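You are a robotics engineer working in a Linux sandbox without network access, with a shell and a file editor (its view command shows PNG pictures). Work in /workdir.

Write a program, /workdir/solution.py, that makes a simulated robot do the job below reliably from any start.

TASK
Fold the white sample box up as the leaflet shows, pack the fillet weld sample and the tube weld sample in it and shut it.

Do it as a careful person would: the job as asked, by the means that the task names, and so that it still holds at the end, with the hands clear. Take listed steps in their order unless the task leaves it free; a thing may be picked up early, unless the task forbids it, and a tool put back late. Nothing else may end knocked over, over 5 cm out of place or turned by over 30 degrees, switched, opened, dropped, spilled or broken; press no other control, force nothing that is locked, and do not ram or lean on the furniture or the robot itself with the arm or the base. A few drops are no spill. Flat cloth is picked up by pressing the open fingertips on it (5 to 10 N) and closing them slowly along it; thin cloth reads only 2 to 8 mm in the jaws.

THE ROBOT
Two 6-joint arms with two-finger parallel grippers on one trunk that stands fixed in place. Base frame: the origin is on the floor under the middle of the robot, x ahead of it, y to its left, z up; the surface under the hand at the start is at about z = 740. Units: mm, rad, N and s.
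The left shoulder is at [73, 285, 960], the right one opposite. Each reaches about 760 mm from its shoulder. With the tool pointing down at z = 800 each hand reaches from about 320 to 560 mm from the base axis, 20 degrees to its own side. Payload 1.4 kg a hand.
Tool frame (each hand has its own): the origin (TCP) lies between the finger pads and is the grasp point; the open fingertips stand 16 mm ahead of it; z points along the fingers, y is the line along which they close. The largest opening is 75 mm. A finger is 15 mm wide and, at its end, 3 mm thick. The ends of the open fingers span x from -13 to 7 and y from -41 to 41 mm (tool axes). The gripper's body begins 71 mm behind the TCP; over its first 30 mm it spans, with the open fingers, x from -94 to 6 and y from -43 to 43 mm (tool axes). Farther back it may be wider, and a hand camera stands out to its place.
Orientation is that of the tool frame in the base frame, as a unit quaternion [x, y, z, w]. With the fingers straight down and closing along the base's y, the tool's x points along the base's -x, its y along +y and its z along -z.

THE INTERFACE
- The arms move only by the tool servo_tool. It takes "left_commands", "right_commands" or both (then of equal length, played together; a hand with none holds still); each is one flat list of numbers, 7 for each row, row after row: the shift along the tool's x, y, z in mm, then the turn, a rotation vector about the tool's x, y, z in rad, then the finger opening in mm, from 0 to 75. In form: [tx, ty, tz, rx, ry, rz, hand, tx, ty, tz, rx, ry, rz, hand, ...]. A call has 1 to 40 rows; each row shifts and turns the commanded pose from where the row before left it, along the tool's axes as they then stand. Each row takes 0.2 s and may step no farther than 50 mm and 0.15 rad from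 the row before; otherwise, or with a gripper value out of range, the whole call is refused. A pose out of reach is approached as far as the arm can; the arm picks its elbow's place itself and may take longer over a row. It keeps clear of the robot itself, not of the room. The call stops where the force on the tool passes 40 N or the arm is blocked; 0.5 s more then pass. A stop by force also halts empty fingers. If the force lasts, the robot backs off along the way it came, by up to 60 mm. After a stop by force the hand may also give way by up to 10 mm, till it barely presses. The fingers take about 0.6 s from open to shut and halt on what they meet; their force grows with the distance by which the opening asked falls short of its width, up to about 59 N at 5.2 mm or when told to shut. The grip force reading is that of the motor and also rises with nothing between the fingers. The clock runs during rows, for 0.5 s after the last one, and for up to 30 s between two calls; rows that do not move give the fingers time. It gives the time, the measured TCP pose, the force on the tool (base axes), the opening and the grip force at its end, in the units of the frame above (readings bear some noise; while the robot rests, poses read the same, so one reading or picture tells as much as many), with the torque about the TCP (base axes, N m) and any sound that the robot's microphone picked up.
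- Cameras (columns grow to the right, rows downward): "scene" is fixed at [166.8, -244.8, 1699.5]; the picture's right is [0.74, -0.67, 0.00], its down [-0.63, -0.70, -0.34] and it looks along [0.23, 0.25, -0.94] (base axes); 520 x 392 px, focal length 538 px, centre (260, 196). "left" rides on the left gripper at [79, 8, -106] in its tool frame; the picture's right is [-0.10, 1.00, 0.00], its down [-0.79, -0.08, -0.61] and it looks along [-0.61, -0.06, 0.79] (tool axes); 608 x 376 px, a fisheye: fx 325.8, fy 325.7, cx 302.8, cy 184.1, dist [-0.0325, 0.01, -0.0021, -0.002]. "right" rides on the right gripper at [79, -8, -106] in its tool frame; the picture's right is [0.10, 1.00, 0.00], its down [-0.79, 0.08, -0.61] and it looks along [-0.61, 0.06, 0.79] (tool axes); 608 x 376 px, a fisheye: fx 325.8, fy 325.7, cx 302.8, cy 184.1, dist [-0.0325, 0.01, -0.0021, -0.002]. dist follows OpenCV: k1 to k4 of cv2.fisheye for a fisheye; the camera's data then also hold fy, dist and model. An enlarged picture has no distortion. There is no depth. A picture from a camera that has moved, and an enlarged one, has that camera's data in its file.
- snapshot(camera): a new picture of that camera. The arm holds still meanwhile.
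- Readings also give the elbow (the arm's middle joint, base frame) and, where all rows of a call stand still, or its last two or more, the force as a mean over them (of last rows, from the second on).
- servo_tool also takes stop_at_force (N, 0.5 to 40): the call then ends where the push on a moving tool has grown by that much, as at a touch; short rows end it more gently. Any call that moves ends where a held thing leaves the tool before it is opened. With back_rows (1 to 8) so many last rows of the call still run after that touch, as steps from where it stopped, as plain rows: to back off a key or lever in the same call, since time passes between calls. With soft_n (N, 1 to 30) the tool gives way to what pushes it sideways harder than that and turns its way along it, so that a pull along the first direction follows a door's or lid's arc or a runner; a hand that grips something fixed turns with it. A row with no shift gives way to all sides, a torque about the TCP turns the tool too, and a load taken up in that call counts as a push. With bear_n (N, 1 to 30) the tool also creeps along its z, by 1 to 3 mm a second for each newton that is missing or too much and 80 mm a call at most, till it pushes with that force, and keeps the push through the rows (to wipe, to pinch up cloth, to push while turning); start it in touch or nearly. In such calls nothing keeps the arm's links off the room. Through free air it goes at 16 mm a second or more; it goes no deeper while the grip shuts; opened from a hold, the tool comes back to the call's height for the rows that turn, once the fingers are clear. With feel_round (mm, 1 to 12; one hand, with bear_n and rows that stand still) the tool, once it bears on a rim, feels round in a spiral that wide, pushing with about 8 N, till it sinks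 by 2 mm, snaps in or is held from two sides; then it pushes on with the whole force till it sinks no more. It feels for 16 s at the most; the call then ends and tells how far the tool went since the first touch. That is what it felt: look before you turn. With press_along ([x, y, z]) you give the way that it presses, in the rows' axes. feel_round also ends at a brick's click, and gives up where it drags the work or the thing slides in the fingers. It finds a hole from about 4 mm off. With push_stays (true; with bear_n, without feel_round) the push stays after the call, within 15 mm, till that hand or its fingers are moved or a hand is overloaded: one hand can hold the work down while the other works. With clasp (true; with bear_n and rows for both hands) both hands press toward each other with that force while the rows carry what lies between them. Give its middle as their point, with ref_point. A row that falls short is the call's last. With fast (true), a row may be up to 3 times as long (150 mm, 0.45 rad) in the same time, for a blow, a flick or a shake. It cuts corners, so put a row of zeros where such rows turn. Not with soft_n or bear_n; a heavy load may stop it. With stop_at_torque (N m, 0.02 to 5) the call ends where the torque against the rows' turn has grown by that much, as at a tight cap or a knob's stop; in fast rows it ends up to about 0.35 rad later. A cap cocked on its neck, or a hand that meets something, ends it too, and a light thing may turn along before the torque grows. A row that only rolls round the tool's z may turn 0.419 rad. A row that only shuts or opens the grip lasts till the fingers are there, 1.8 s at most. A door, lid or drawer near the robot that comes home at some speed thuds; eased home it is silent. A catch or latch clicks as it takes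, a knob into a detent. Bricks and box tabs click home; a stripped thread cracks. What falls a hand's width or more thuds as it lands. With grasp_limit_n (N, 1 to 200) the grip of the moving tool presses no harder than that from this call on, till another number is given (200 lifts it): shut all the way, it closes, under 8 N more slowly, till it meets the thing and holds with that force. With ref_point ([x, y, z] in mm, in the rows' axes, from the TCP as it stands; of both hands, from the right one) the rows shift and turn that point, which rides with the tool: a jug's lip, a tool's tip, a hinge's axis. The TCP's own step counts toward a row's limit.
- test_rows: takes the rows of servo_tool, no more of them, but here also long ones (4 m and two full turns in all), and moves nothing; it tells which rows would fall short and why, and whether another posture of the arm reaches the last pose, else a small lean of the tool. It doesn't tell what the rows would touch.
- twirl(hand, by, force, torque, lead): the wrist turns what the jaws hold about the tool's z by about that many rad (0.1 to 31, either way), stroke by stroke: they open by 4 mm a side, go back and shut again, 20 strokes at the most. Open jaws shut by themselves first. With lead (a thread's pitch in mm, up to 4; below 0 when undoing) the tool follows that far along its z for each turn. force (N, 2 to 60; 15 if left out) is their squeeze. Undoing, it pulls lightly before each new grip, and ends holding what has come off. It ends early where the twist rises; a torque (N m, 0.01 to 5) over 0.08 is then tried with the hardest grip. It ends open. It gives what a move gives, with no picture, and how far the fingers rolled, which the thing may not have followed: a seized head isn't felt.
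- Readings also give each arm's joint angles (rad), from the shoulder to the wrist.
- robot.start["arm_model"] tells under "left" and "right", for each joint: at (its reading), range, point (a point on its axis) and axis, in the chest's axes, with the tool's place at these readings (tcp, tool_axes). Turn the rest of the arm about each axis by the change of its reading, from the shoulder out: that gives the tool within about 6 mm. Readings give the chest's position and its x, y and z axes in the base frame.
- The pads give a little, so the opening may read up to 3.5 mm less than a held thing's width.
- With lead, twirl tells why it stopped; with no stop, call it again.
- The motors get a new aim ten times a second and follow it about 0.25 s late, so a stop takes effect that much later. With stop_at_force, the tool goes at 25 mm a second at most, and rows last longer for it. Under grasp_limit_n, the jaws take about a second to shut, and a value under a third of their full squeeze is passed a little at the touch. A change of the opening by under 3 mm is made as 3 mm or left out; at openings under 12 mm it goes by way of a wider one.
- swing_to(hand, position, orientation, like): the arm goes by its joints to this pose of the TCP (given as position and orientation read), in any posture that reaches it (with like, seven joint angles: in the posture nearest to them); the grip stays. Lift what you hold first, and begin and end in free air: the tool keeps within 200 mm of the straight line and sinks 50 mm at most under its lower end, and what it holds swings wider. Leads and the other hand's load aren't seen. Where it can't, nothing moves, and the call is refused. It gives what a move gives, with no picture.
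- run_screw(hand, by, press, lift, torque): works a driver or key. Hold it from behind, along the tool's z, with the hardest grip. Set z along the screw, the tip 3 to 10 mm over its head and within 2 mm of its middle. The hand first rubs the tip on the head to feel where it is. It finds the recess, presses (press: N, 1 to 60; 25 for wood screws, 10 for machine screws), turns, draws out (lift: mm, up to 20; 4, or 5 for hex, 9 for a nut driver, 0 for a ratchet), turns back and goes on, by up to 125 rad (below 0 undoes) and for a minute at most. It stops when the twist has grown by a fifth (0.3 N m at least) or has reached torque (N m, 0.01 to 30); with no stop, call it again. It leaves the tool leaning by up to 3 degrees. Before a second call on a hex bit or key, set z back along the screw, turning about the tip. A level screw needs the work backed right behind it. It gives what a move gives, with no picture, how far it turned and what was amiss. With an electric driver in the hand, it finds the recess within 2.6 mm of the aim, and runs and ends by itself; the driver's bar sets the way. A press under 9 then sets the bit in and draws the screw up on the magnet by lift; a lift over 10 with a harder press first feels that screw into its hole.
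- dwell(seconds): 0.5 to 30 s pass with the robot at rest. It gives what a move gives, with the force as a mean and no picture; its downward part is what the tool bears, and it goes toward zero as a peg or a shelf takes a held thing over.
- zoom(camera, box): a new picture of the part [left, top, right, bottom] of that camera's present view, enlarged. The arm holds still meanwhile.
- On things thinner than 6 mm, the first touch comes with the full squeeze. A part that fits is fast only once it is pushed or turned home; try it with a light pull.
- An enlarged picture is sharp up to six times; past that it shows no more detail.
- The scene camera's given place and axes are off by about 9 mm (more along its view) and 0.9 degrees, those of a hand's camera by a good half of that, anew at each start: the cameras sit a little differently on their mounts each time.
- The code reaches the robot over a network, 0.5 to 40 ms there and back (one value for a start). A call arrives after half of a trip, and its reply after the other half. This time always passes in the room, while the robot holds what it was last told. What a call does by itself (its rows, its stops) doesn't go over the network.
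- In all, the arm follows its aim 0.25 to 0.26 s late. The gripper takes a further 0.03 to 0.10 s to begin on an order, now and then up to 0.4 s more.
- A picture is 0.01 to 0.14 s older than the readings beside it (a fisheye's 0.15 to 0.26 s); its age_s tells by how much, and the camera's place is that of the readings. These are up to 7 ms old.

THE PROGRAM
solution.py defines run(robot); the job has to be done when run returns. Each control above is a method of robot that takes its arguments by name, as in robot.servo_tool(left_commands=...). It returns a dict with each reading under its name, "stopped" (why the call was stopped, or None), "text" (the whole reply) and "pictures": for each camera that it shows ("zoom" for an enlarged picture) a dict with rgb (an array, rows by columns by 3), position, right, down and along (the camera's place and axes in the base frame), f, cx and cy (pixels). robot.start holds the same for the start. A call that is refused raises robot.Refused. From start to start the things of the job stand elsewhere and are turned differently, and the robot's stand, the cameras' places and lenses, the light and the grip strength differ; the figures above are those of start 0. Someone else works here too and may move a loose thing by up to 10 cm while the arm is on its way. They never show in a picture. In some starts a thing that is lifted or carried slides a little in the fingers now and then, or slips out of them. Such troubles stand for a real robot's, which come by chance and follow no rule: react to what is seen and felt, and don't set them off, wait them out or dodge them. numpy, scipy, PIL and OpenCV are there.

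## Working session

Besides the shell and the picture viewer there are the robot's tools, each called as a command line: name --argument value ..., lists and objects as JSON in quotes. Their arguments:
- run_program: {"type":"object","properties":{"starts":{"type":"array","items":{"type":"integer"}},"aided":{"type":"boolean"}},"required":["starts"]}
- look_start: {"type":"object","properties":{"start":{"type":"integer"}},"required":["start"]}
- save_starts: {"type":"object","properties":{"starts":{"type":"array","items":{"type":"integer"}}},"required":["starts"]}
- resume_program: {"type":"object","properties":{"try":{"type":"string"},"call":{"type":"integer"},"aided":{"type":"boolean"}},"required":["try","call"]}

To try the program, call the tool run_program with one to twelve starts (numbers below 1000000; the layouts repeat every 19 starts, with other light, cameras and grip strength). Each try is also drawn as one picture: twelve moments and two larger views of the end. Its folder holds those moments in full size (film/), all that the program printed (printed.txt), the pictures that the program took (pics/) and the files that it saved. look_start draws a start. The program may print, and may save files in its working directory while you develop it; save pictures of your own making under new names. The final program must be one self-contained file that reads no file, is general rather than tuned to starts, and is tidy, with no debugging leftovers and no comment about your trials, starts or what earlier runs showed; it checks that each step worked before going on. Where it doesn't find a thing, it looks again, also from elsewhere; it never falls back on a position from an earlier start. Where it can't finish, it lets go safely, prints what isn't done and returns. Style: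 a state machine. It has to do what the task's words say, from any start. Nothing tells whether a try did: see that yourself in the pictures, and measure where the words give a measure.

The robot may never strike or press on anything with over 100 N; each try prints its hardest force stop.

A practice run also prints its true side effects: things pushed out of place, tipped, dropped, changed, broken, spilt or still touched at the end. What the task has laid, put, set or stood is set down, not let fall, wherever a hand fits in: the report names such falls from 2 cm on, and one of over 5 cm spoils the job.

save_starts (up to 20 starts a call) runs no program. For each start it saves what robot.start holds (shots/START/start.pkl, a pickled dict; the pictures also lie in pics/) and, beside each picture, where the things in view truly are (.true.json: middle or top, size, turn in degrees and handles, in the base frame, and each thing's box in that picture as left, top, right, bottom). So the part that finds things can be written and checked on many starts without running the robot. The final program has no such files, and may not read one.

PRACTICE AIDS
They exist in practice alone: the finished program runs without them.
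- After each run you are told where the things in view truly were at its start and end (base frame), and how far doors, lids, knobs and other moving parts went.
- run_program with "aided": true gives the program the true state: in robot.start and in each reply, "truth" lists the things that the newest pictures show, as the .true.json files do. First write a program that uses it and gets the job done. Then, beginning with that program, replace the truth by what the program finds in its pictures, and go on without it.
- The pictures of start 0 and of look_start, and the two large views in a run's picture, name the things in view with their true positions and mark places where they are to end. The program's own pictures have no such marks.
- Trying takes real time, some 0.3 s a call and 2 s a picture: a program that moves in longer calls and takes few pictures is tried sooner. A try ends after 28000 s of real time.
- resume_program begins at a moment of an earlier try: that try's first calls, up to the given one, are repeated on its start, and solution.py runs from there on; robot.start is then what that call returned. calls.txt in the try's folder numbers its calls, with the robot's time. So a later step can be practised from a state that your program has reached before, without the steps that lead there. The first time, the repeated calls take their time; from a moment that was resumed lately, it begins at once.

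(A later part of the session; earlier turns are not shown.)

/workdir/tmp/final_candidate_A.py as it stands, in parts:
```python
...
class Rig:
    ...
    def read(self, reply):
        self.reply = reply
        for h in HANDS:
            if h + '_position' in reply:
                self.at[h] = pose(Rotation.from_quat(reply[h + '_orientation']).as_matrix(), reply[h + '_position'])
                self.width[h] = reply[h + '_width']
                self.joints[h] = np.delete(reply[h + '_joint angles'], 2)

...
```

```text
truly, at the end (base frame, mm): white sample box middle [405.0, -147.0, 741.0], turned 2.0 degrees; white sample box wall top middle [407.0, -225.0, 800.0], turned to 88.2 degrees (shut 90.0, open 0.0); white sample box front wall middle [408.0, -229.0, 771.0], turned to 89.5 degrees (shut 90.0, open 0.0); white sample box lid flap middle [407.0, -217.0, 775.0], turned to 87.8 degrees (shut 90.0, open 0.0); white sample box inner wall middle [407.0, -221.0, 771.0], turned to 91.1 degrees (shut 90.0, open 0.0); white sample box left lid wing middle [332.0, -146.0, 777.0], turned to 89.2 degrees (shut 90.0, open 0.0); white sample box left side middle [328.0, -150.0, 771.0], turned to 89.3 degrees (shut 90.0, open 0.0); white sample box lid middle [404.0, -140.0, 800.0], turned to 92.0 degrees (shut 90.0, open 0.0); white sample box right side middle [480.0, -144.0, 771.0], turned to 91.3 degrees (shut 90.0, open 0.0); white sample box left back ear middle [354.0, -70.0, 771.0], turned to 89.5 degrees (shut 90.0, open 0.0); white sample box back wall middle [402.0, -64.0, 771.0], turned to 87.8 degrees (shut 90.0, open 0.0); large ball finial middle [446.0, 670.0, 766.0], turned -90.0 degrees; small ball finial middle [516.0, 670.0, 760.0], turned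 -90.0 degrees
truly, parts that move: white sample box inner wall turns from 90 (shut) to 0 (open) degrees: -0 at the start, -0 to 113.2 on the way, 91.1 at the end; white sample box wall top turns from 90 (shut) to 0 (open) degrees: -0 at the start, -0.2 to 97.3 on the way, 88.2 at the end; white sample box left lid wing turns from 90 (shut) to 0 (open) degrees: 0 at the start, 0 to 172 on the way, 89.2 at the end; white sample box front wall turns from 90 (shut) to 0 (open) degrees: -0 at the start, -0 to 90.5 on the way, 89.5 at the end; white sample box right front ear turns from 90 (shut) to 0 (open) degrees: -0 at the start, -75.9 to 172 on the way, 89.6 at the end; white sample box left front ear turns from 90 (shut) to 0 (open) degrees: -0 at the start, -71.1 to 172 on the way, 89.6 at the end; white sample box left back ear turns from 90 (shut) to 0 (open) degrees: 0 at the start, -70.8 to 172 on the way, 89.5 at the end; white sample box left side turns from 90 (shut) to 0 (open) degrees: -0 at the start, -0 to 159.3 on the way, 89.3 at the end

start 128: the program ran to its end; ended at 1341 s after 782 calls; force stops 0; side effects: none; picture: runs/158_start128/film.png
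truly, at the start (base frame, mm): white sample box middle [320.0, 123.0, 741.0], turned 47.0 degrees; fillet weld sample middle [470.0, -144.0, 749.0], turned 115.0 degrees; white sample box inside top [319.0, 124.0, 743.0], turned 47.0 degrees; tube weld sample middle [522.0, -62.0, 751.0], turned 93.0 degrees; white sample box left side middle [249.0, 45.0, 741.0], turned to -0.0 degrees (shut 90.0, open 0.0); white sample box back wall middle [239.0, 198.0, 741.0], turned to -0.0 degrees (shut 90.0, open 0.0); white sample box right side middle [392.0, 200.0, 741.0], turned to -0.0 degrees (shut 90.0, open 0.0); white sample box front wall middle [402.0, 48.0, 741.0], turned to -0.0 degrees (shut 90.0, open 0.0); white sample box left back ear middle [170.0, 119.0, 741.0], turned to 0.0 degrees (shut 90.0, open 0.0); white sample box wall top middle [425.0, 26.0, 741.0], turned to -0.0 degrees (shut 90.0, open 0.0); white sample box right back ear middle [313.0, 273.0, 741.0], turned to 0.0 degrees (shut 90.0, open 0.0); white sample box left front ear middle [328.0, -28.0, 741.0], turned to -0.0 degrees (shut 90.0, open 0.0); white sample box right front ear middle [471.0, 127.0, 741.0], turned to -0.0 degrees (shut 90.0, open 0.0); white sample box inner wall middle [449.0, 4.0, 741.0], turned to -0.0 degrees (shut 90.0, open 0.0); white sample box lid middle [162.0, 270.0, 741.0], turned to 0.0 degrees (shut 90.0, open 0.0); white sample box left lid wing middle [95.0, 203.0, 741.0], turned to 0.0 degrees (shut 90.0, open 0.0)
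truly, at the end (base frame, mm): leaflet middle [454.0, 464.0, 873.0], turned -56.0 degrees; white sample box left lid wing middle [412.0, -116.0, 779.0], turned to 89.4 degrees (shut 90.0, open 0.0); white sample box left side middle [409.0, -121.0, 771.0], turned to 89.2 degrees (shut 90.0, open 0.0); white sample box wall top middle [512.0, -159.0, 800.0], turned to 88.6 degrees (shut 90.0, open 0.0); white sample box lid flap middle [509.0, -152.0, 779.0], turned to 88.9 degrees (shut 90.0, open 0.0); white sample box front wall middle [514.0, -162.0, 771.0], turned to 89.5 degrees (shut 90.0, open 0.0); white sample box lid middle [476.0, -82.0, 802.0], turned to 90.7 degrees (shut 90.0, open 0.0); white sample box back wall middle [444.0, -13.0, 771.0], turned to 87.7 degrees (shut 90.0, open 0.0); white sample box right side middle [549.0, -56.0, 771.0], turned to 89.3 degrees (shut 90.0, open 0.0); small ball finial middle [-3.0, 591.0, 760.0], turned -45.0 degrees; large ball finial middle [-52.0, 542.0, 766.0], turned -45.0 degrees
truly, parts that move: white sample box left side turns from 90 (shut) to 0 (open) degrees: -0 at the start, -0 to 150.1 on the way, 89.2 at the end; white sample box back wall turns from 90 (shut) to 0 (open) degrees: -0 at the start, -0.7 to 90.5 on the way, 87.7 at the end; white sample box right side turns from 90 (shut) to 0 (open) degrees: -0 at the start, -0 to 160.5 on the way, 89.3 at the end; white sample box front wall turns from 90 (shut) to 0 (open) degrees: -0 at the start, -2.6 to 90.6 on the way, 89.5 at the end; white sample box left back ear turns from 90 (shut) to 0 (open) degrees: 0 at the start, -41.5 to 172 on the way, 89.5 at the end; white sample box wall top turns from 90 (shut) to 0 (open) degrees: -0 at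 the start, -0.3 to 98.3 on the way, 88.6 at the end; white sample box right back ear turns from 90 (shut) to 0 (open) degrees: 0 at the start, -75.4 to 172 on the way, 89.5 at the end; white sample box left front ear turns from 90 (shut) to 0 (open) degrees: -0 at the start, -33.5 to 172 on the way, 89.6 at the end

start 129: the program ran to its end; ended at 1223 s after 686 calls; force stops 0; side effects: none; picture: runs/158_start129/film.png
truly, at the start (base frame, mm): white sample box middle [432.0, 170.0, 741.0], turned -17.0 degrees; fillet weld sample middle [362.0, -130.0, 749.0], turned -110.0 degrees; white sample box inside top [432.0, 172.0, 743.0], turned -17.0 degrees; tube weld sample middle [561.0, -171.0, 751.0], turned 179.0 degrees; white sample box left side middle [331.0, 201.0, 741.0], turned to -0.0 degrees (shut 90.0, open 0.0); white sample box left front ear middle [300.0, 98.0, 741.0], turned to -0.0 degrees (shut 90.0, open 0.0); white sample box front wall middle [400.0, 64.0, 741.0], turned to -0.0 degrees (shut 90.0, open 0.0); white sample box wall top middle [390.0, 33.0, 741.0], turned to -0.0 degrees (shut 90.0, open 0.0); white sample box left back ear middle [362.0, 304.0, 741.0], turned to 0.0 degrees (shut 90.0, open 0.0); white sample box inner wall middle [381.0, 3.0, 741.0], turned to -0.0 degrees (shut 90.0, open 0.0); white sample box back wall middle [464.0, 276.0, 741.0], turned to -0.0 degrees (shut 90.0, open 0.0); white sample box right side middle [533.0, 139.0, 741.0], turned to -0.0 degrees (shut 90.0, open 0.0); white sample box right front ear middle [502.0, 37.0, 741.0], turned to -0.0 degrees (shut 90.0, open 0.0); white sample box right back ear middle [564.0, 242.0, 741.0], turned to 0.0 degrees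 (shut 90.0, open 0.0); white sample box left lid wing middle [406.0, 408.0, 741.0], turned to 0.0 degrees (shut 90.0, open 0.0); white sample box lid middle [495.0, 377.0, 741.0], turned to 0.0 degrees (shut 90.0, open 0.0)
truly, at the end (base frame, mm): white sample box wall top middle [405.0, -145.0, 800.0], turned to 88.1 degrees (shut 90.0, open 0.0); white sample box front wall middle [405.0, -148.0, 771.0], turned to 89.5 degrees (shut 90.0, open 0.0); white sample box inner wall middle [405.0, -141.0, 771.0], turned to 91.2 degrees (shut 90.0, open 0.0); white sample box lid flap middle [405.0, -137.0, 774.0], turned to 87.2 degrees (shut 90.0, open 0.0); white sample box left side middle [329.0, -66.0, 771.0], turned to 89.8 degrees (shut 90.0, open 0.0); white sample box left lid wing middle [334.0, -62.0, 776.0], turned to 90.1 degrees (shut 90.0, open 0.0); white sample box lid middle [406.0, -60.0, 799.0], turned to 92.6 degrees (shut 90.0, open 0.0); white sample box right side middle [482.0, -67.0, 771.0], turned to 91.2 degrees (shut 90.0, open 0.0); white sample box left back ear middle [359.0, 12.0, 771.0], turned to 90.7 degrees (shut 90.0, open 0.0); white sample box back wall middle [406.0, 16.0, 771.0], turned to 88.0 degrees (shut 90.0, open 0.0); large ball finial middle [396.0, 670.0, 766.0], turned -90.0 degrees; small ball finial middle [466.0, 670.0, 760.0], turned -90.0 degrees
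truly, parts that move: white sample box left side turns from 90 (shut) to 0 (open) degrees: -0 at the start, -0 to 152.2 on the way, 89.8 at the end; white sample box left front ear turns from 90 (shut) to 0 (open) degrees: -0 at the start, -49.3 to 172 on the way, 89.6 at the end; white sample box front wall turns from 90 (shut) to 0 (open) degrees: -0 at the start, -0.3 to 90.5 on the way, 89.5 at the end; white sample box wall top turns from 90 (shut) to 0 (open) degrees: -0 at the start, -0.2 to 91.8 on the way, 88.1 at the end; white sample box left back ear turns from 90 (shut) to 0 (open) degrees: 0 at the start, -39.7 to 172 on the way, 90.7 at the end; white sample box inner wall turns from 90 (shut) to 0 (open) degrees: -0 at the start, -0 to 114.6 on the way, 91.2 at the end; white sample box back wall turns from 90 (shut) to 0 (open) degrees: -0 at the start, -1.5 to 90.5 on the way, 88 at the end; white sample box right side turns from 90 (shut) to 0 (open) degrees: -0 at the start, -0 to 160.7 on the way, 91.2 at the end

start 130: the program ran to its end; ended at 1109 s after 622 calls; force stops 0; side effects: none; picture: runs/158_start130/film.png
truly, at the start (base frame, mm): white sample box middle [273.0, 34.0, 741.0], turned 1.0 degrees; fillet weld sample middle [423.0, -137.0, 749.0], turned 90.0 degrees; white sample box inside top [273.0, 35.0, 743.0], turned 1.0 degrees; tube weld sample middle [556.0, -212.0, 751.0], turned 86.0 degrees; white sample box left side middle [168.0, 32.0, 741.0], turned to -0.0 degrees (shut 90.0, open 0.0); white sample box front wall middle [275.0, -77.0, 741.0], turned to -0.0 degrees (shut 90.0, open 0.0); white sample box back wall middle [271.0, 144.0, 741.0], turned to -0.0 degrees (shut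 90.0, open 0.0); white sample box right side middle [379.0, 35.0, 741.0], turned to -0.0 degrees (shut 90.0, open 0.0); white sample box wall top middle [276.0, -110.0, 741.0], turned to -0.0 degrees (shut 90.0, open 0.0); white sample box left front ear middle [170.0, -76.0, 741.0], turned to -0.0 degrees (shut 90.0, open 0.0); white sample box left back ear middle [166.0, 139.0, 741.0], turned to 0.0 degrees (shut 90.0, open 0.0); white sample box right front ear middle [381.0, -72.0, 741.0], turned to -0.0 degrees (shut 90.0, open 0.0); white sample box right back ear middle [377.0, 143.0, 741.0], turned to 0.0 degrees (shut 90.0, open 0.0); white sample box inner wall middle [276.0, -142.0, 741.0], turned to -0.0 degrees (shut 90.0, open 0.0); white sample box lid middle [270.0, 250.0, 741.0], turned to 0.0 degrees (shut 90.0, open 0.0); white sample box left lid wing middle [175.0, 252.0, 741.0], turned to 0.0 degrees (shut 90.0, open 0.0)
truly, at the end (base frame, mm): white sample box wall top middle [394.0, -192.0, 800.0], turned to 89.2 degrees (shut 90.0, open 0.0); white sample box front wall middle [394.0, -195.0, 771.0], turned to 89.5 degrees (shut 90.0, open 0.0); white sample box inner wall middle [394.0, -188.0, 771.0], turned to 90.1 degrees (shut 90.0, open 0.0); white sample box lid flap middle [394.0, -184.0, 774.0], turned to 87.4 degrees (shut 90.0, open 0.0); white sample box left lid wing middle [321.0, -111.0, 777.0], turned to 89.6 degrees (shut 90.0, open 0.0); white sample box left side middle [316.0, -115.0, 771.0], turned to 89.9 degrees (shut 90.0, open 0.0); white sample box lid middle [393.0, -106.0, 799.0], turned to 92.4 degrees (shut 90.0, open 0.0); white sample box right side middle [469.0, -112.0, 771.0], turned to 90.7 degrees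 (shut 90.0, open 0.0); white sample box back wall middle [392.0, -31.0, 771.0], turned to 87.8 degrees (shut 90.0, open 0.0); large ball finial middle [396.0, 620.0, 766.0], turned -90.0 degrees; small ball finial middle [466.0, 620.0, 760.0], turned -90.0 degrees; large ball finial middle [396.0, 690.0, 766.0], turned -90.0 degrees
truly, parts that move: white sample box left side turns from 90 (shut) to 0 (open) degrees: -0 at the start, -0 to 152.2 on the way, 89.9 at the end; white sample box front wall turns from 90 (shut) to 0 (open) degrees: -0 at the start, -0 to 90.5 on the way, 89.5 at the end; white sample box back wall turns from 90 (shut) to 0 (open) degrees: -0 at the start, -1.2 to 90.4 on the way, 87.8 at the end; white sample box right side turns from 90 (shut) to 0 (open) degrees: -0 at the start, -0 to 149.4 on the way, 90.7 at the end; white sample box wall top turns from 90 (shut) to 0 (open) degrees: -0 at the start, -0 to 97.8 on the way, 89.2 at the end; white sample box left front ear turns from 90 (shut) to 0 (open) degrees: -0 at the start, -49.4 to 172 on the way, 89.6 at the end; white sample box left back ear turns from 90 (shut) to 0 (open) degrees: 0 at the start, -39.4 to 172 on the way, 89.5 at the end; white sample box right front ear turns from 90 (shut) to 0 (open) degrees: -0 at the start, -38.5 to 172 on the way, 89.6 at the end

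start 131: the program ran to its end; ended at 1075 s after 628 calls; force stops 0; side effects: none; picture: runs/158_start131/film.png
truly, at the start (base frame, mm): white sample box middle [407.0, 29.0, 741.0], turned -34.0 degrees; fillet weld sample middle [578.0, -155.0, 749.0], turned 5.0 degrees; white sample box inside top [408.0, 31.0, 743.0], turned -34.0 degrees; tube weld sample middle [533.0, -257.0, 751.0], turned -30.0 degrees; large ball finial middle [446.0, 520.0, 766.0], turned -90.0 degrees; large ball finial middle [446.0, 590.0, 766.0], turned -90.0 degrees; small ball finial middle [516.0, 520.0, 760.0], turned -90.0 degrees; small ball finial middle [516.0, 590.0, 760.0], turned -90.0 degrees; small ball finial middle [581.0, 555.0, 760.0], turned -90.0 degrees; white sample box left lid wing middle [451.0, 264.0, 741.0], turned to 0.0 degrees (shut 90.0, open 0.0); white sample box lid flap middle [584.0, 292.0, 741.0], turned to 0.0 degrees (shut 90.0, open 0.0); white sample box left back ear middle [379.0, 178.0, 741.0], turned to 0.0 degrees (shut 90.0, open 0.0); white sample box lid middle [528.0, 209.0, 741.0], turned to 0.0 degrees (shut 90.0, open 0.0); white sample box back wall middle [469.0, 121.0, 741.0], turned to -0.0 degrees (shut 90.0, open 0.0); white sample box left side middle [319.0, 88.0, 741.0], turned to -0.0 degrees (shut 90.0, open 0.0)
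truly, at the end (base frame, mm): white sample box wall top middle [389.0, -200.0, 800.0], turned to 85.3 degrees (shut 90.0, open 0.0); white sample box front wall middle [389.0, -203.0, 771.0], turned to 89.5 degrees (shut 90.0, open 0.0); white sample box lid flap middle [389.0, -191.0, 776.0], turned to 88.2 degrees (shut 90.0, open 0.0); white sample box inner wall middle [389.0, -196.0, 771.0], turned to 93.9 degrees (shut 90.0, open 0.0); white sample box left lid wing middle [318.0, -117.0, 778.0], turned to 90.1 degrees (shut 90.0, open 0.0); white sample box left side middle [313.0, -120.0, 771.0], turned to 89.3 degrees (shut 90.0, open 0.0); white sample box lid middle [390.0, -114.0, 800.0], turned to 91.6 degrees (shut 90.0, open 0.0); large ball finial middle [446.0, 520.0, 766.0], turned -90.0 degrees; white sample box right side middle [466.0, -122.0, 771.0], turned to 91.0 degrees (shut 90.0, open 0.0); white sample box left back ear middle [343.0, -43.0, 771.0], turned to 90.8 degrees (shut 90.0, open 0.0); white sample box back wall middle [390.0, -38.0, 771.0], turned to 87.9 degrees (shut 90.0, open 0.0); small ball finial middle [516.0, 520.0, 760.0], turned -90.0 degrees; large ball finial middle [446.0, 590.0, 766.0], turned -90.0 degrees; small ball finial middle [516.0, 590.0, 760.0], turned -90.0 degrees; small ball finial middle [581.0, 555.0, 760.0], turned -90.0 degrees
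truly, parts that move: white sample box left lid wing turns from 90 (shut) to 0 (open) degrees: 0 at the start, 0 to 172 on the way, 90.1 at the end; white sample box lid flap turns from 90 (shut) to 0 (open) degrees: 0 at the start, 0 to 145.9 on the way, 88.2 at the end; white sample box left back ear turns from 90 (shut) to 0 (open) degrees: 0 at the start, -35.2 to 172 on the way, 90.8 at the end; white sample box lid turns from 90 (shut) to 0 (open) degrees: 0 at the start, -0.5 to 91.6 on the way, 91.6 at the end; white sample box back wall turns from 90 (shut) to 0 (open) degrees: -0 at the start, -1.2 to 90.5 on the way, 87.9 at the end; white sample box left side turns from 90 (shut) to 0 (open) degrees: -0 at the start, -0 to 150.8 on the way, 89.3 at the end; white sample box left front ear turns from 90 (shut) to 0 (open) degrees: -0 at the start, -44.1 to 172 on the way, 89.6 at the end; white sample box inner wall turns from 90 (shut) to 0 (open) degrees: -0 at the start, -0 to 111.8 on the way, 93.9 at the end
```

```bash
cd /workdir
for d in runs/158_start*; do f=$d/log.txt; a=$(grep -v '  look' $f | sed -n '/STATE.*raise_lid/,$p' | awk '/^   top/ && !t {t=$0} /^   \. / && t && !p {p=$0} END {print t " ||" p}' | sed 's/felt \[[^]]*\]//; s/fe[+-]=[0-9]* //g; s/  */ /g; s/w 0 miss//; s/S[+-]=[0-9]* //g; s/[TIF]=[0-9]* //g' | cut -c1-170); echo "${d#runs/158_} shuts=$(grep -c 'STATE.*shut_lid' $f) packs=$(grep -c 'STATE.* pack' $f) trouble=$(grep -c TROUBLE $f) $a"; tail -1 $f | cut -c1-40; done; grep -h 'TROUBLE\|!! call.*force' runs/158_start*/log.txt | cut -c1-200
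```

```text
start121 shuts=1 packs=2 trouble=1  top [-2 -3 -5] L=24 || . l tip [ -0.8 10.9 119.9]  [ 1 -3 8] | B=90 L=50 box=425,-113,741,7,0
END t1589 cpu175 None S+=90 S-=90 be-=90
start123 shuts=1 packs=2 trouble=0  top [-3 -3 -2] L=15 || . l tip [ 0.2 11.3 126.4]  [ 0 -3 1] | B=90 L=49
END t1126 cpu186 None S+=91 S-=90 be-=90
start124 shuts=1 packs=2 trouble=2  top [-2 -3 -6] L=28 || . l tip [ -0.5 11.6 120.3]  [ 1 -4 7] | B=90 L=48
END t1369 cpu227 None S+=90 S-=89 be-=90
start125 shuts=1 packs=2 trouble=0  top [-1 -4 -3] L=18 || . l tip [ 0.2 11.6 126.1]  [ 0 -4 1] | B=90 L=47
END t1223 cpu187 None S+=89 S-=89 be-=92
start126 shuts=1 packs=2 trouble=0  top [-6 -6 -8] L=37 || . l tip [ -3.2 11. 118.1]  [ 3 -3 9] | B=90 L=51
END t1118 cpu150 None S+=91 S-=91 F=90 T
start127 shuts=1 packs=3 trouble=0  top [ 0 -4 -5] L=27 || . l tip [ 1.8 10.8 122.7]  [-2 -3 5] | B=90 L=49
END t1233 cpu154 None S+=91 S-=89 be-=90
start128 shuts=1 packs=2 trouble=3  top [-1 -4 -3] L=28 fl=74 || . l tip [ -2. 12.7 119.6]  [ 2 -4 8] | B=90 L=50
END t1341 cpu156 None S+=89 S-=89 be-=90
start129 shuts=1 packs=2 trouble=0  top [-1 -5 -3] L=22 || . l tip [ 1.7 10.4 126.3]  [-1 -3 1] | B=90 L=46
END t1222 cpu159 None S+=91 S-=90 be-=91
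start130 shuts=1 packs=2 trouble=0  top [ 0 -5 -3] L=27 || . l tip [ -0.5 10.9 123.5]  [ 1 -3 4] | B=90 L=49
END t1108 cpu164 None S+=91 S-=90 F=90 T
start131 shuts=1 packs=2 trouble=0  top [-1 -4 -3] L=15 box=390,-121,741,-1,0 || . l tip [ 0.2 11.3 125.8]  [ 0 -3 2] | B=90 L=45
END t1074 cpu144 None S+=91 S-=89 be-=91
 TROUBLE 357 the right hand cannot reach
   !! call 384 servo_tool stopped in row 3 (left hand): the force on the tool passed its limit at 40 N (the readings are from after the stop); the commanded pose is now the measured one :: stopped in 
 TROUBLE 566 the right hand was stopped at its work: stopped in row 3 (right hand): the arm was blocked (hand on something outside); the commanded pose is now the measured one
 TROUBLE 599 the right hand was stopped at its work: stopped in row 2 (right hand): the arm was blocked (hand on something outside); the commanded pose is now the measured one
 TROUBLE 546 the right hand was stopped at its work: stopped in row 3 (right hand): the arm was blocked (hand on something outside); the commanded pose is now the measured one
 TROUBLE 574 the right hand was stopped at its work: stopped in row 3 (right hand): the arm was blocked (hand on something outside); the commanded pose is now the measured one
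 TROUBLE 649 the left hand was stopped at its work: stopped in row 3 (left hand): the arm was blocked (hand on something outside); the commanded pose is now the measured one
```

```bash
cd /workdir && grep -v '   \. \|   & ' runs/158_start121/log.txt | sed -n '/STATE 451/,/STATE.*fold wing/p' | cut -c1-150 | head -40; diff -r src tmp/src_B | grep -c '^[<>]'
```

```text
74
```

```bash
cd /workdir && ls src && cat src/[a-y]_*.py > solution.py && cp solution.py tmp/final_candidate_C.py && md5sum solution.py tmp/final_candidate_A.py && wc solution.py && grep -n '.\{131,\}' solution.py; python3 - <<'E'
import ast,collections
t=ast.parse(open('/workdir/solution.py').read())
c=collections.Counter()
for n in t.body:
    if isinstance(n,(ast.FunctionDef,ast.ClassDef)): c[n.name]+=1
    elif isinstance(n,ast.Assign):
        for x in n.targets:
            for y in ast.walk(x):
                if isinstance(y,ast.Name): c[y.id]+=1
print([k for k,v in c.items() if v>1])
E
grep -n -i 'truth\|open(\|imwrite\|debug\|pickle\|start [0-9]\|trial\|earlier run' solution.py; python3 -m pyflakes solution.py 2>&1 | head
```

```text
a_base.py
b_rig.py
c_model.py
d_fit.py
dev.py
e_table.py
e_world.py
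f_plan.py
g_crew.py
h_strokes.py
i_pack.py
j_steps.py
k_task.py
l_run.py
d5f90cbc56482cd67246078393346d86  solution.py
360980b95dd300f9049253ae5695ff23  tmp/final_candidate_A.py
  2933  18403 147042 solution.py
[]
276:        trial, commands = copy.copy(self), {}
277:        vars(trial).update({name: dict(value) for name, value in vars(self).items() if isinstance(value, dict)})
281:                opening = trial.row(h, way)[-1]
283:                    step, last = inv(last) @ trial.cmd[h], trial.cmd[h]
python3.13: No module named pyflakes
```

run_program --starts '[132,133,134,135,136,137,138,139,140,141]' --aided false

```text
start 132: the program ran to its end; ended at 1172 s after 645 calls; force stops 1, the hardest at 41 N; side effects: none; picture: runs/159_start132/film.png
truly, at the start (base frame, mm): white sample box middle [331.0, 35.0, 741.0], turned 31.0 degrees; fillet weld sample middle [466.0, -269.0, 749.0], turned -62.0 degrees; white sample box inside top [330.0, 37.0, 743.0], turned 31.0 degrees; tube weld sample middle [259.0, -338.0, 751.0], turned -129.0 degrees; white sample box left front ear middle [295.0, -111.0, 741.0], turned to -0.0 degrees (shut 90.0, open 0.0); white sample box back wall middle [275.0, 130.0, 741.0], turned to -0.0 degrees (shut 90.0, open 0.0); white sample box left side middle [240.0, -19.0, 741.0], turned to -0.0 degrees (shut 90.0, open 0.0); white sample box left back ear middle [186.0, 74.0, 741.0], turned to 0.0 degrees (shut 90.0, open 0.0); white sample box inner wall middle [421.0, -115.0, 741.0], turned to -0.0 degrees (shut 90.0, open 0.0); white sample box wall top middle [404.0, -88.0, 741.0], turned to -0.0 degrees (shut 90.0, open 0.0); white sample box right side middle [422.0, 89.0, 741.0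], turned to -0.0 degrees (shut 90.0, open 0.0); white sample box right back ear middle [367.0, 182.0, 741.0], turned to 0.0 degrees (shut 90.0, open 0.0); white sample box front wall middle [388.0, -60.0, 741.0], turned to -0.0 degrees (shut 90.0, open 0.0); white sample box lid middle [221.0, 221.0, 741.0], turned to 0.0 degrees (shut 90.0, open 0.0); white sample box left lid wing middle [138.0, 176.0, 741.0], turned to 0.0 degrees (shut 90.0, open 0.0); white sample box right front ear middle [477.0, -4.0, 741.0], turned to -0.0 degrees (shut 90.0, open 0.0)
truly, at the end (base frame, mm): white sample box wall top middle [411.0, -243.0, 800.0], turned to 84.3 degrees (shut 90.0, open 0.0); white sample box front wall middle [411.0, -247.0, 771.0], turned to 89.5 degrees (shut 90.0, open 0.0); white sample box inner wall middle [411.0, -240.0, 771.0], turned to 95.0 degrees (shut 90.0, open 0.0); white sample box lid flap middle [410.0, -235.0, 769.0], turned to 85.3 degrees (shut 90.0, open 0.0); white sample box left side middle [332.0, -167.0, 771.0], turned to 89.7 degrees (shut 90.0, open 0.0); white sample box left lid wing middle [336.0, -162.0, 774.0], turned to 89.1 degrees (shut 90.0, open 0.0); white sample box lid middle [409.0, -158.0, 796.0], turned to 94.5 degrees (shut 90.0, open 0.0); large ball finial middle [346.0, 520.0, 766.0], turned -90.0 degrees; small ball finial middle [416.0, 520.0, 760.0], turned -90.0 degrees; white sample box right side middle [485.0, -163.0, 771.0], turned to 91.1 degrees (shut 90.0, open 0.0); large ball finial middle [346.0, 590.0, 766.0], turned -90.0 degrees; white sample box back wall middle [407.0, -82.0, 771.0], turned to 88.0 degrees (shut 90.0, open 0.0); small ball finial middle [416.0, 590.0, 760.0], turned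 -90.0 degrees; small ball finial middle [481.0, 555.0, 760.0], turned -90.0 degrees
truly, parts that move: white sample box left front ear turns from 90 (shut) to 0 (open) degrees: -0 at the start, -32.2 to 172 on the way, 89.6 at the end; white sample box back wall turns from 90 (shut) to 0 (open) degrees: -0 at the start, -1.6 to 90.5 on the way, 88 at the end; white sample box left side turns from 90 (shut) to 0 (open) degrees: -0 at the start, -0 to 149.9 on the way, 89.7 at the end; white sample box left back ear turns from 90 (shut) to 0 (open) degrees: 0 at the start, -40.4 to 172 on the way, 89.5 at the end; white sample box inner wall turns from 90 (shut) to 0 (open) degrees: -0 at the start, -0 to 110.1 on the way, 95 at the end; white sample box wall top turns from 90 (shut) to 0 (open) degrees: -0 at the start, -0.2 to 98 on the way, 84.3 at the end; white sample box right side turns from 90 (shut) to 0 (open) degrees: -0 at the start, -0 to 160.7 on the way, 91.1 at the end; white sample box right back ear turns from 90 (shut) to 0 (open) degrees: 0 at the start, -76.7 to 172 on the way, 89.5 at the end
The box is folded, packed and shut.

start 133: the program ran to its end; ended at 1249 s after 698 calls; force stops 0; side effects: none; picture: runs/159_start133/film.png
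truly, at the start (base frame, mm): white sample box middle [299.0, 5.0, 741.0], turned 30.0 degrees; fillet weld sample middle [330.0, -248.0, 749.0], turned 37.0 degrees; white sample box inside top [298.0, 6.0, 743.0], turned 30.0 degrees; tube weld sample middle [493.0, -227.0, 751.0], turned -8.0 degrees; white sample box back wall middle [244.0, 101.0, 741.0], turned to -0.0 degrees (shut 90.0, open 0.0); white sample box left side middle [207.0, -48.0, 741.0], turned to -0.0 degrees (shut 90.0, open 0.0); white sample box left back ear middle [154.0, 46.0, 741.0], turned to 0.0 degrees (shut 90.0, open 0.0); white sample box inner wall middle [386.0, -147.0, 741.0], turned to -0.0 degrees (shut 90.0, open 0.0); white sample box right side middle [390.0, 57.0, 741.0], turned to -0.0 degrees (shut 90.0, open 0.0); white sample box front wall middle [354.0, -92.0, 741.0], turned to -0.0 degrees (shut 90.0, open 0.0); white sample box right back ear middle [337.0, 150.0, 741.0], turned to 0.0 degrees (shut 90.0, open 0.0); white sample box left front ear middle [261.0, -141.0, 741.0], turned to -0.0 degrees (shut 90.0, open 0.0); white sample box wall top middle [370.0, -120.0, 741.0], turned to -0.0 degrees (shut 90.0, open 0.0); white sample box right front ear middle [444.0, -36.0, 741.0], turned to -0.0 degrees (shut 90.0, open 0.0); white sample box lid middle [191.0, 192.0, 741.0], turned to -0.0 degrees (shut 90.0, open 0.0); white sample box left lid wing middle [108.0, 148.0, 741.0], turned to 0.0 degrees (shut 90.0, open 0.0)
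truly, at the end (base frame, mm): white sample box wall top middle [457.0, -177.0, 800.0], turned to 89.0 degrees (shut 90.0, open 0.0); white sample box left side middle [363.0, -122.0, 771.0], turned to 91.3 degrees (shut 90.0, open 0.0); white sample box left lid wing middle [365.0, -117.0, 774.0], turned to 89.7 degrees (shut 90.0, open 0.0); white sample box front wall middle [458.0, -180.0, 771.0], turned to 89.5 degrees (shut 90.0, open 0.0); white sample box inner wall middle [456.0, -173.0, 771.0], turned to 90.3 degrees (shut 90.0, open 0.0); white sample box lid flap middle [455.0, -169.0, 770.0], turned to 85.9 degrees (shut 90.0, open 0.0); large ball finial middle [346.0, 570.0, 766.0], turned -90.0 degrees; white sample box lid middle [434.0, -95.0, 797.0], turned to 94.0 degrees (shut 90.0, open 0.0); small ball finial middle [416.0, 570.0, 760.0], turned -90.0 degrees; large ball finial middle [346.0, 640.0, 766.0], turned -90.0 degrees; white sample box right side middle [509.0, -81.0, 771.0], turned to 91.0 degrees (shut 90.0, open 0.0); white sample box back wall middle [413.0, -22.0, 771.0], turned to 87.9 degrees (shut 90.0, open 0.0); small ball finial middle [416.0, 640.0, 760.0], turned -90.0 degrees; small ball finial middle [481.0, 605.0, 760.0], turned -90.0 degrees
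truly, parts that move: white sample box back wall turns from 90 (shut) to 0 (open) degrees: -0 at the start, -0.6 to 90.5 on the way, 87.9 at the end; white sample box left side turns from 90 (shut) to 0 (open) degrees: -0 at the start, -0 to 150.8 on the way, 91.3 at the end; white sample box left back ear turns from 90 (shut) to 0 (open) degrees: 0 at the start, -43.9 to 172 on the way, 90 at the end; white sample box inner wall turns from 90 (shut) to 0 (open) degrees: -0 at the start, -0 to 113 on the way, 90.3 at the end; white sample box right side turns from 90 (shut) to 0 (open) degrees: -0 at the start, -0 to 160.7 on the way, 91 at the end; white sample box front wall turns from 90 (shut) to 0 (open) degrees: -0 at the start, -0 to 90.5 on the way, 89.5 at the end; white sample box right back ear turns from 90 (shut) to 0 (open) degrees: 0 at the start, -76.7 to 172 on the way, 89.5 at the end; white sample box left front ear turns from 90 (shut) to 0 (open) degrees: -0 at the start, -35.2 to 172 on the way, 89.6 at the end
The box is folded, packed and shut.

start 134: the program ran to its end; ended at 1118 s after 652 calls; force stops 0; side effects: none; picture: runs/159_start134/film.png
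truly, at the start (base frame, mm): white sample box middle [375.0, 14.0, 741.0], turned 35.0 degrees; fillet weld sample middle [452.0, -250.0, 749.0], turned 143.0 degrees; white sample box inside top [374.0, 16.0, 743.0], turned 35.0 degrees; tube weld sample middle [317.0, -239.0, 751.0], turned -115.0 degrees; white sample box left back ear middle [227.0, 41.0, 741.0], turned to 0.0 degrees (shut 90.0, open 0.0); white sample box back wall middle [311.0, 105.0, 741.0], turned to -0.0 degrees (shut 90.0, open 0.0); white sample box left side middle [289.0, -47.0, 741.0], turned to -0.0 degrees (shut 90.0, open 0.0); white sample box left lid wing middle [171.0, 139.0, 741.0], turned to 0.0 degrees (shut 90.0, open 0.0); white sample box lid middle [249.0, 191.0, 741.0], turned to 0.0 degrees (shut 90.0, open 0.0); white sample box left front ear middle [351.0, -134.0, 741.0], turned to -0.0 degrees (shut 90.0, open 0.0); white sample box right back ear middle [398.0, 163.0, 741.0], turned to 0.0 degrees (shut 90.0, open 0.0); white sample box right side middle [461.0, 76.0, 741.0], turned to -0.0 degrees (shut 90.0, open 0.0); white sample box front wall middle [439.0, -76.0, 741.0], turned to -0.0 degrees (shut 90.0, open 0.0); white sample box right lid wing middle [324.0, 248.0, 741.0], turned to 0.0 degrees (shut 90.0, open 0.0); white sample box wall top middle [458.0, -102.0, 741.0], turned to -0.0 degrees (shut 90.0, open 0.0); white sample box inner wall middle [476.0, -128.0, 741.0], turned to -0.0 degrees (shut 90.0, open 0.0)
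truly, at the end (base frame, mm): white sample box wall top middle [382.0, -222.0, 800.0], turned to 89.2 degrees (shut 90.0, open 0.0); white sample box front wall middle [382.0, -225.0, 771.0], turned to 89.5 degrees (shut 90.0, open 0.0); white sample box inner wall middle [382.0, -218.0, 771.0], turned to 90.1 degrees (shut 90.0, open 0.0); white sample box lid flap middle [382.0, -213.0, 769.0], turned to 85.4 degrees (shut 90.0, open 0.0); white sample box left side middle [305.0, -144.0, 771.0], turned to 90.0 degrees (shut 90.0, open 0.0); white sample box left lid wing middle [310.0, -139.0, 774.0], turned to 90.1 degrees (shut 90.0, open 0.0); white sample box lid middle [381.0, -136.0, 796.0], turned to 94.4 degrees (shut 90.0, open 0.0); white sample box right side middle [457.0, -143.0, 771.0], turned to 91.3 degrees (shut 90.0, open 0.0); large ball finial middle [346.0, 570.0, 766.0], turned -90.0 degrees; small ball finial middle [416.0, 570.0, 760.0], turned -90.0 degrees; white sample box back wall middle [381.0, -61.0, 771.0], turned to 88.0 degrees (shut 90.0, open 0.0); large ball finial middle [346.0, 640.0, 766.0], turned -90.0 degrees; small ball finial middle [481.0, 605.0, 760.0], turned -90.0 degrees; small ball finial middle [416.0, 640.0, 760.0], turned -90.0 degrees
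truly, parts that move: white sample box left back ear turns from 90 (shut) to 0 (open) degrees: 0 at the start, -51.5 to 172 on the way, 89.5 at the end; white sample box back wall turns from 90 (shut) to 0 (open) degrees: -0 at the start, -1.7 to 90.5 on the way, 88 at the end; white sample box left side turns from 90 (shut) to 0 (open) degrees: -0 at the start, -0 to 152.9 on the way, 90 at the end; white sample box left lid wing turns from 90 (shut) to 0 (open) degrees: 0 at the start, 0 to 172 on the way, 90.1 at the end; white sample box lid turns from 90 (shut) to 0 (open) degrees: 0 at the start, -0.7 to 94.4 on the way, 94.4 at the end; white sample box left front ear turns from 90 (shut) to 0 (open) degrees: -0 at the start, -42.4 to 172 on the way, 89.6 at the end; white sample box right back ear turns from 90 (shut) to 0 (open) degrees: 0 at the start, -76 to 172 on the way, 89.6 at the end; white sample box right side turns from 90 (shut) to 0 (open) degrees: -0 at the start, -0 to 160.5 on the way, 91.3 at the end
The box is folded, packed and shut.

start 135: the program ran to its end; ended at 1135 s after 625 calls; force stops 0; side effects: none; picture: runs/159_start135/film.png
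truly, at the start (base frame, mm): white sample box middle [417.0, 39.0, 741.0], turned 0.0 degrees; fillet weld sample middle [645.0, -259.0, 749.0], turned -50.0 degrees; white sample box inside top [417.0, 41.0, 743.0], turned 0.0 degrees; tube weld sample middle [253.0, -176.0, 751.0], turned 91.0 degrees; white sample box left side middle [311.0, 40.0, 741.0], turned to -0.0 degrees (shut 90.0, open 0.0); white sample box left back ear middle [312.0, 147.0, 741.0], turned to 0.0 degrees (shut 90.0, open 0.0); white sample box back wall middle [417.0, 150.0, 741.0], turned to -0.0 degrees (shut 90.0, open 0.0); white sample box left front ear middle [311.0, -68.0, 741.0], turned to -0.0 degrees (shut 90.0, open 0.0); white sample box left lid wing middle [323.0, 259.0, 741.0], turned to 0.0 degrees (shut 90.0, open 0.0); white sample box lid middle [418.0, 256.0, 741.0], turned to 0.0 degrees (shut 90.0, open 0.0); white sample box front wall middle [416.0, -71.0, 741.0], turned to -0.0 degrees (shut 90.0, open 0.0); white sample box right side middle [523.0, 39.0, 741.0], turned to -0.0 degrees (shut 90.0, open 0.0); white sample box right back ear middle [523.0, 147.0, 741.0], turned to 0.0 degrees (shut 90.0, open 0.0); white sample box inner wall middle [416.0, -136.0, 741.0], turned to -0.0 degrees (shut 90.0, open 0.0); white sample box wall top middle [416.0, -104.0, 741.0], turned to -0.0 degrees (shut 90.0, open 0.0); white sample box right lid wing middle [512.0, 259.0, 741.0], turned to 0.0 degrees (shut 90.0, open 0.0)
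truly, at the end (base frame, mm): white sample box wall top middle [403.0, -249.0, 800.0], turned to 84.4 degrees (shut 90.0, open 0.0); white sample box front wall middle [403.0, -252.0, 771.0], turned to 89.6 degrees (shut 90.0, open 0.0); white sample box inner wall middle [403.0, -245.0, 771.0], turned to 94.9 degrees (shut 90.0, open 0.0); white sample box lid flap middle [403.0, -240.0, 769.0], turned to 85.3 degrees (shut 90.0, open 0.0); white sample box left side middle [327.0, -171.0, 771.0], turned to 91.1 degrees (shut 90.0, open 0.0); white sample box left lid wing middle [330.0, -166.0, 774.0], turned to 90.0 degrees (shut 90.0, open 0.0); white sample box lid middle [402.0, -163.0, 796.0], turned to 94.5 degrees (shut 90.0, open 0.0); large ball finial middle [396.0, 520.0, 766.0], turned -90.0 degrees; white sample box right side middle [478.0, -170.0, 771.0], turned to 91.2 degrees (shut 90.0, open 0.0); small ball finial middle [466.0, 520.0, 760.0], turned -90.0 degrees; white sample box back wall middle [402.0, -88.0, 771.0], turned to 88.0 degrees (shut 90.0, open 0.0); large ball finial middle [396.0, 590.0, 766.0], turned -90.0 degrees; small ball finial middle [466.0, 590.0, 760.0], turned -90.0 degrees; small ball finial middle [531.0, 555.0, 760.0], turned -90.0 degrees
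truly, parts that move: white sample box left side turns from 90 (shut) to 0 (open) degrees: -0 at the start, -0 to 160.6 on the way, 91.1 at the end; white sample box left back ear turns from 90 (shut) to 0 (open) degrees: 0 at the start, -76.2 to 172 on the way, 89.8 at the end; white sample box back wall turns from 90 (shut) to 0 (open) degrees: -0 at the start, -1.1 to 90.4 on the way, 88 at the end; white sample box left front ear turns from 90 (shut) to 0 (open) degrees: -0 at the start, -76.3 to 172 on the way, 89.6 at the end; white sample box left lid wing turns from 90 (shut) to 0 (open) degrees: 0 at the start, 0 to 172 on the way, 90 at the end; white sample box lid turns from 90 (shut) to 0 (open) degrees: 0 at the start, -0.4 to 94.5 on the way, 94.5 at the end; white sample box front wall turns from 90 (shut) to 0 (open) degrees: -0 at the start, -0 to 90.5 on the way, 89.6 at the end; white sample box right side turns from 90 (shut) to 0 (open) degrees: -0 at the start, -0 to 149.9 on the way, 91.2 at the end
The box is folded, packed and shut.

start 136: the program ran to its end; ended at 1316 s after 789 calls; force stops 0; side effects: none; picture: runs/159_start136/film.png
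truly, at the start (base frame, mm): white sample box middle [408.0, 188.0, 741.0], turned 11.0 degrees; fillet weld sample middle [671.0, 42.0, 749.0], turned 39.0 degrees; white sample box inside top [408.0, 190.0, 743.0], turned 11.0 degrees; tube weld sample middle [470.0, -90.0, 751.0], turned 3.0 degrees; white sample box left back ear middle [284.0, 274.0, 741.0], turned to 0.0 degrees (shut 90.0, open 0.0); white sample box back wall middle [387.0, 297.0, 741.0], turned to -0.0 degrees (shut 90.0, open 0.0); white sample box left side middle [304.0, 168.0, 741.0], turned to -0.0 degrees (shut 90.0, open 0.0); white sample box left front ear middle [325.0, 63.0, 741.0], turned to -0.0 degrees (shut 90.0, open 0.0); white sample box lid middle [367.0, 401.0, 741.0], turned to 0.0 degrees (shut 90.0, open 0.0); white sample box left lid wing middle [274.0, 386.0, 741.0], turned to 0.0 degrees (shut 90.0, open 0.0); white sample box right back ear middle [491.0, 314.0, 741.0], turned to 0.0 degrees (shut 90.0, open 0.0); white sample box right side middle [512.0, 208.0, 741.0], turned to -0.0 degrees (shut 90.0, open 0.0); white sample box inner wall middle [441.0, 16.0, 741.0], turned to -0.0 degrees (shut 90.0, open 0.0); white sample box front wall middle [429.0, 80.0, 741.0], turned to -0.0 degrees (shut 90.0, open 0.0); white sample box wall top middle [435.0, 48.0, 741.0], turned to -0.0 degrees (shut 90.0, open 0.0); white sample box right lid wing middle [459.0, 422.0, 741.0], turned to 0.0 degrees (shut 90.0, open 0.0)
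truly, at the end (base frame, mm): white sample box wall top middle [398.0, -222.0, 800.0], turned to 85.3 degrees (shut 90.0, open 0.0); white sample box front wall middle [398.0, -225.0, 771.0], turned to 89.5 degrees (shut 90.0, open 0.0); white sample box inner wall middle [398.0, -218.0, 771.0], turned to 94.0 degrees (shut 90.0, open 0.0); white sample box lid flap middle [398.0, -214.0, 773.0], turned to 87.1 degrees (shut 90.0, open 0.0); white sample box left lid wing middle [326.0, -140.0, 776.0], turned to 90.7 degrees (shut 90.0, open 0.0); white sample box left side middle [322.0, -144.0, 771.0], turned to 91.3 degrees (shut 90.0, open 0.0); white sample box lid middle [398.0, -137.0, 799.0], turned to 92.7 degrees (shut 90.0, open 0.0); white sample box right side middle [474.0, -143.0, 771.0], turned to 91.0 degrees (shut 90.0, open 0.0); white sample box back wall middle [397.0, -61.0, 771.0], turned to 87.9 degrees (shut 90.0, open 0.0); large ball finial middle [446.0, 670.0, 766.0], turned -90.0 degrees; small ball finial middle [516.0, 670.0, 760.0], turned -90.0 degrees
truly, parts that move: white sample box left back ear turns from 90 (shut) to 0 (open) degrees: 0 at the start, -76.6 to 172 on the way, 90.3 at the end; white sample box back wall turns from 90 (shut) to 0 (open) degrees: -0 at the start, -0.9 to 90.5 on the way, 87.9 at the end; white sample box left side turns from 90 (shut) to 0 (open) degrees: -0 at the start, -0 to 160.7 on the way, 91.3 at the end; white sample box left front ear turns from 90 (shut) to 0 (open) degrees: -0 at the start, -76.6 to 172 on the way, 89.6 at the end; white sample box lid turns from 90 (shut) to 0 (open) degrees: 0 at the start, -0.3 to 92.7 on the way, 92.7 at the end; white sample box left lid wing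 turns from 90 (shut) to 0 (open) degrees: 0 at the start, 0 to 172 on the way, 90.7 at the end; white sample box right back ear turns from 90 (shut) to 0 (open) degrees: 0 at the start, -77.8 to 172 on the way, 90.3 at the end; white sample box right side turns from 90 (shut) to 0 (open) degrees: -0 at the start, -0 to 161 on the way, 91 at the end
The box is folded, packed and shut.

start 137: the program ran to its end; ended at 1192 s after 663 calls; force stops 0; side effects: none; picture: runs/159_start137/film.png
truly, at the start (base frame, mm): white sample box middle [310.0, 110.0, 741.0], turned -33.0 degrees; fillet weld sample middle [454.0, -66.0, 749.0], turned -171.0 degrees; white sample box inside top [311.0, 111.0, 743.0], turned -33.0 degrees; tube weld sample middle [575.0, -176.0, 751.0], turned -52.0 degrees; white sample box left side middle [221.0, 167.0, 741.0], turned to -0.0 degrees (shut 90.0, open 0.0); white sample box back wall middle [369.0, 203.0, 741.0], turned to -0.0 degrees (shut 90.0, open 0.0); white sample box right side middle [399.0, 53.0, 741.0], turned to -0.0 degrees (shut 90.0, open 0.0); white sample box front wall middle [250.0, 17.0, 741.0], turned to -0.0 degrees (shut 90.0, open 0.0); white sample box left back ear middle [279.0, 258.0, 741.0], turned to 0.0 degrees (shut 90.0, open 0.0); white sample box right back ear middle [457.0, 144.0, 741.0], turned to 0.0 degrees (shut 90.0, open 0.0); white sample box left front ear middle [163.0, 76.0, 741.0], turned to -0.0 degrees (shut 90.0, open 0.0); white sample box wall top middle [233.0, -11.0, 741.0], turned to -0.0 degrees (shut 90.0, open 0.0); white sample box right front ear middle [341.0, -38.0, 741.0], turned to -0.0 degrees (shut 90.0, open 0.0); white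 sample box inner wall middle [215.0, -38.0, 741.0], turned to -0.0 degrees (shut 90.0, open 0.0); white sample box lid middle [426.0, 292.0, 741.0], turned to 0.0 degrees (shut 90.0, open 0.0); white sample box left lid wing middle [349.0, 346.0, 741.0], turned to 0.0 degrees (shut 90.0, open 0.0)
truly, at the end (base frame, mm): white sample box wall top middle [387.0, -164.0, 800.0], turned to 89.3 degrees (shut 90.0, open 0.0); white sample box front wall middle [386.0, -167.0, 771.0], turned to 89.5 degrees (shut 90.0, open 0.0); white sample box inner wall middle [387.0, -160.0, 771.0], turned to 89.9 degrees (shut 90.0, open 0.0); white sample box lid flap middle [387.0, -155.0, 772.0], turned to 86.7 degrees (shut 90.0, open 0.0); white sample box left side middle [314.0, -82.0, 771.0], turned to 91.0 degrees (shut 90.0, open 0.0); white sample box left lid wing middle [318.0, -78.0, 776.0], turned to 89.9 degrees (shut 90.0, open 0.0); white sample box lid middle [391.0, -78.0, 798.0], turned to 93.1 degrees (shut 90.0, open 0.0); white sample box right side middle [467.0, -89.0, 771.0], turned to 89.8 degrees (shut 90.0, open 0.0); white sample box back wall middle [394.0, -3.0, 771.0], turned to 87.9 degrees (shut 90.0, open 0.0); large ball finial middle [396.0, 670.0, 766.0], turned -90.0 degrees; small ball finial middle [466.0, 670.0, 760.0], turned -90.0 degrees
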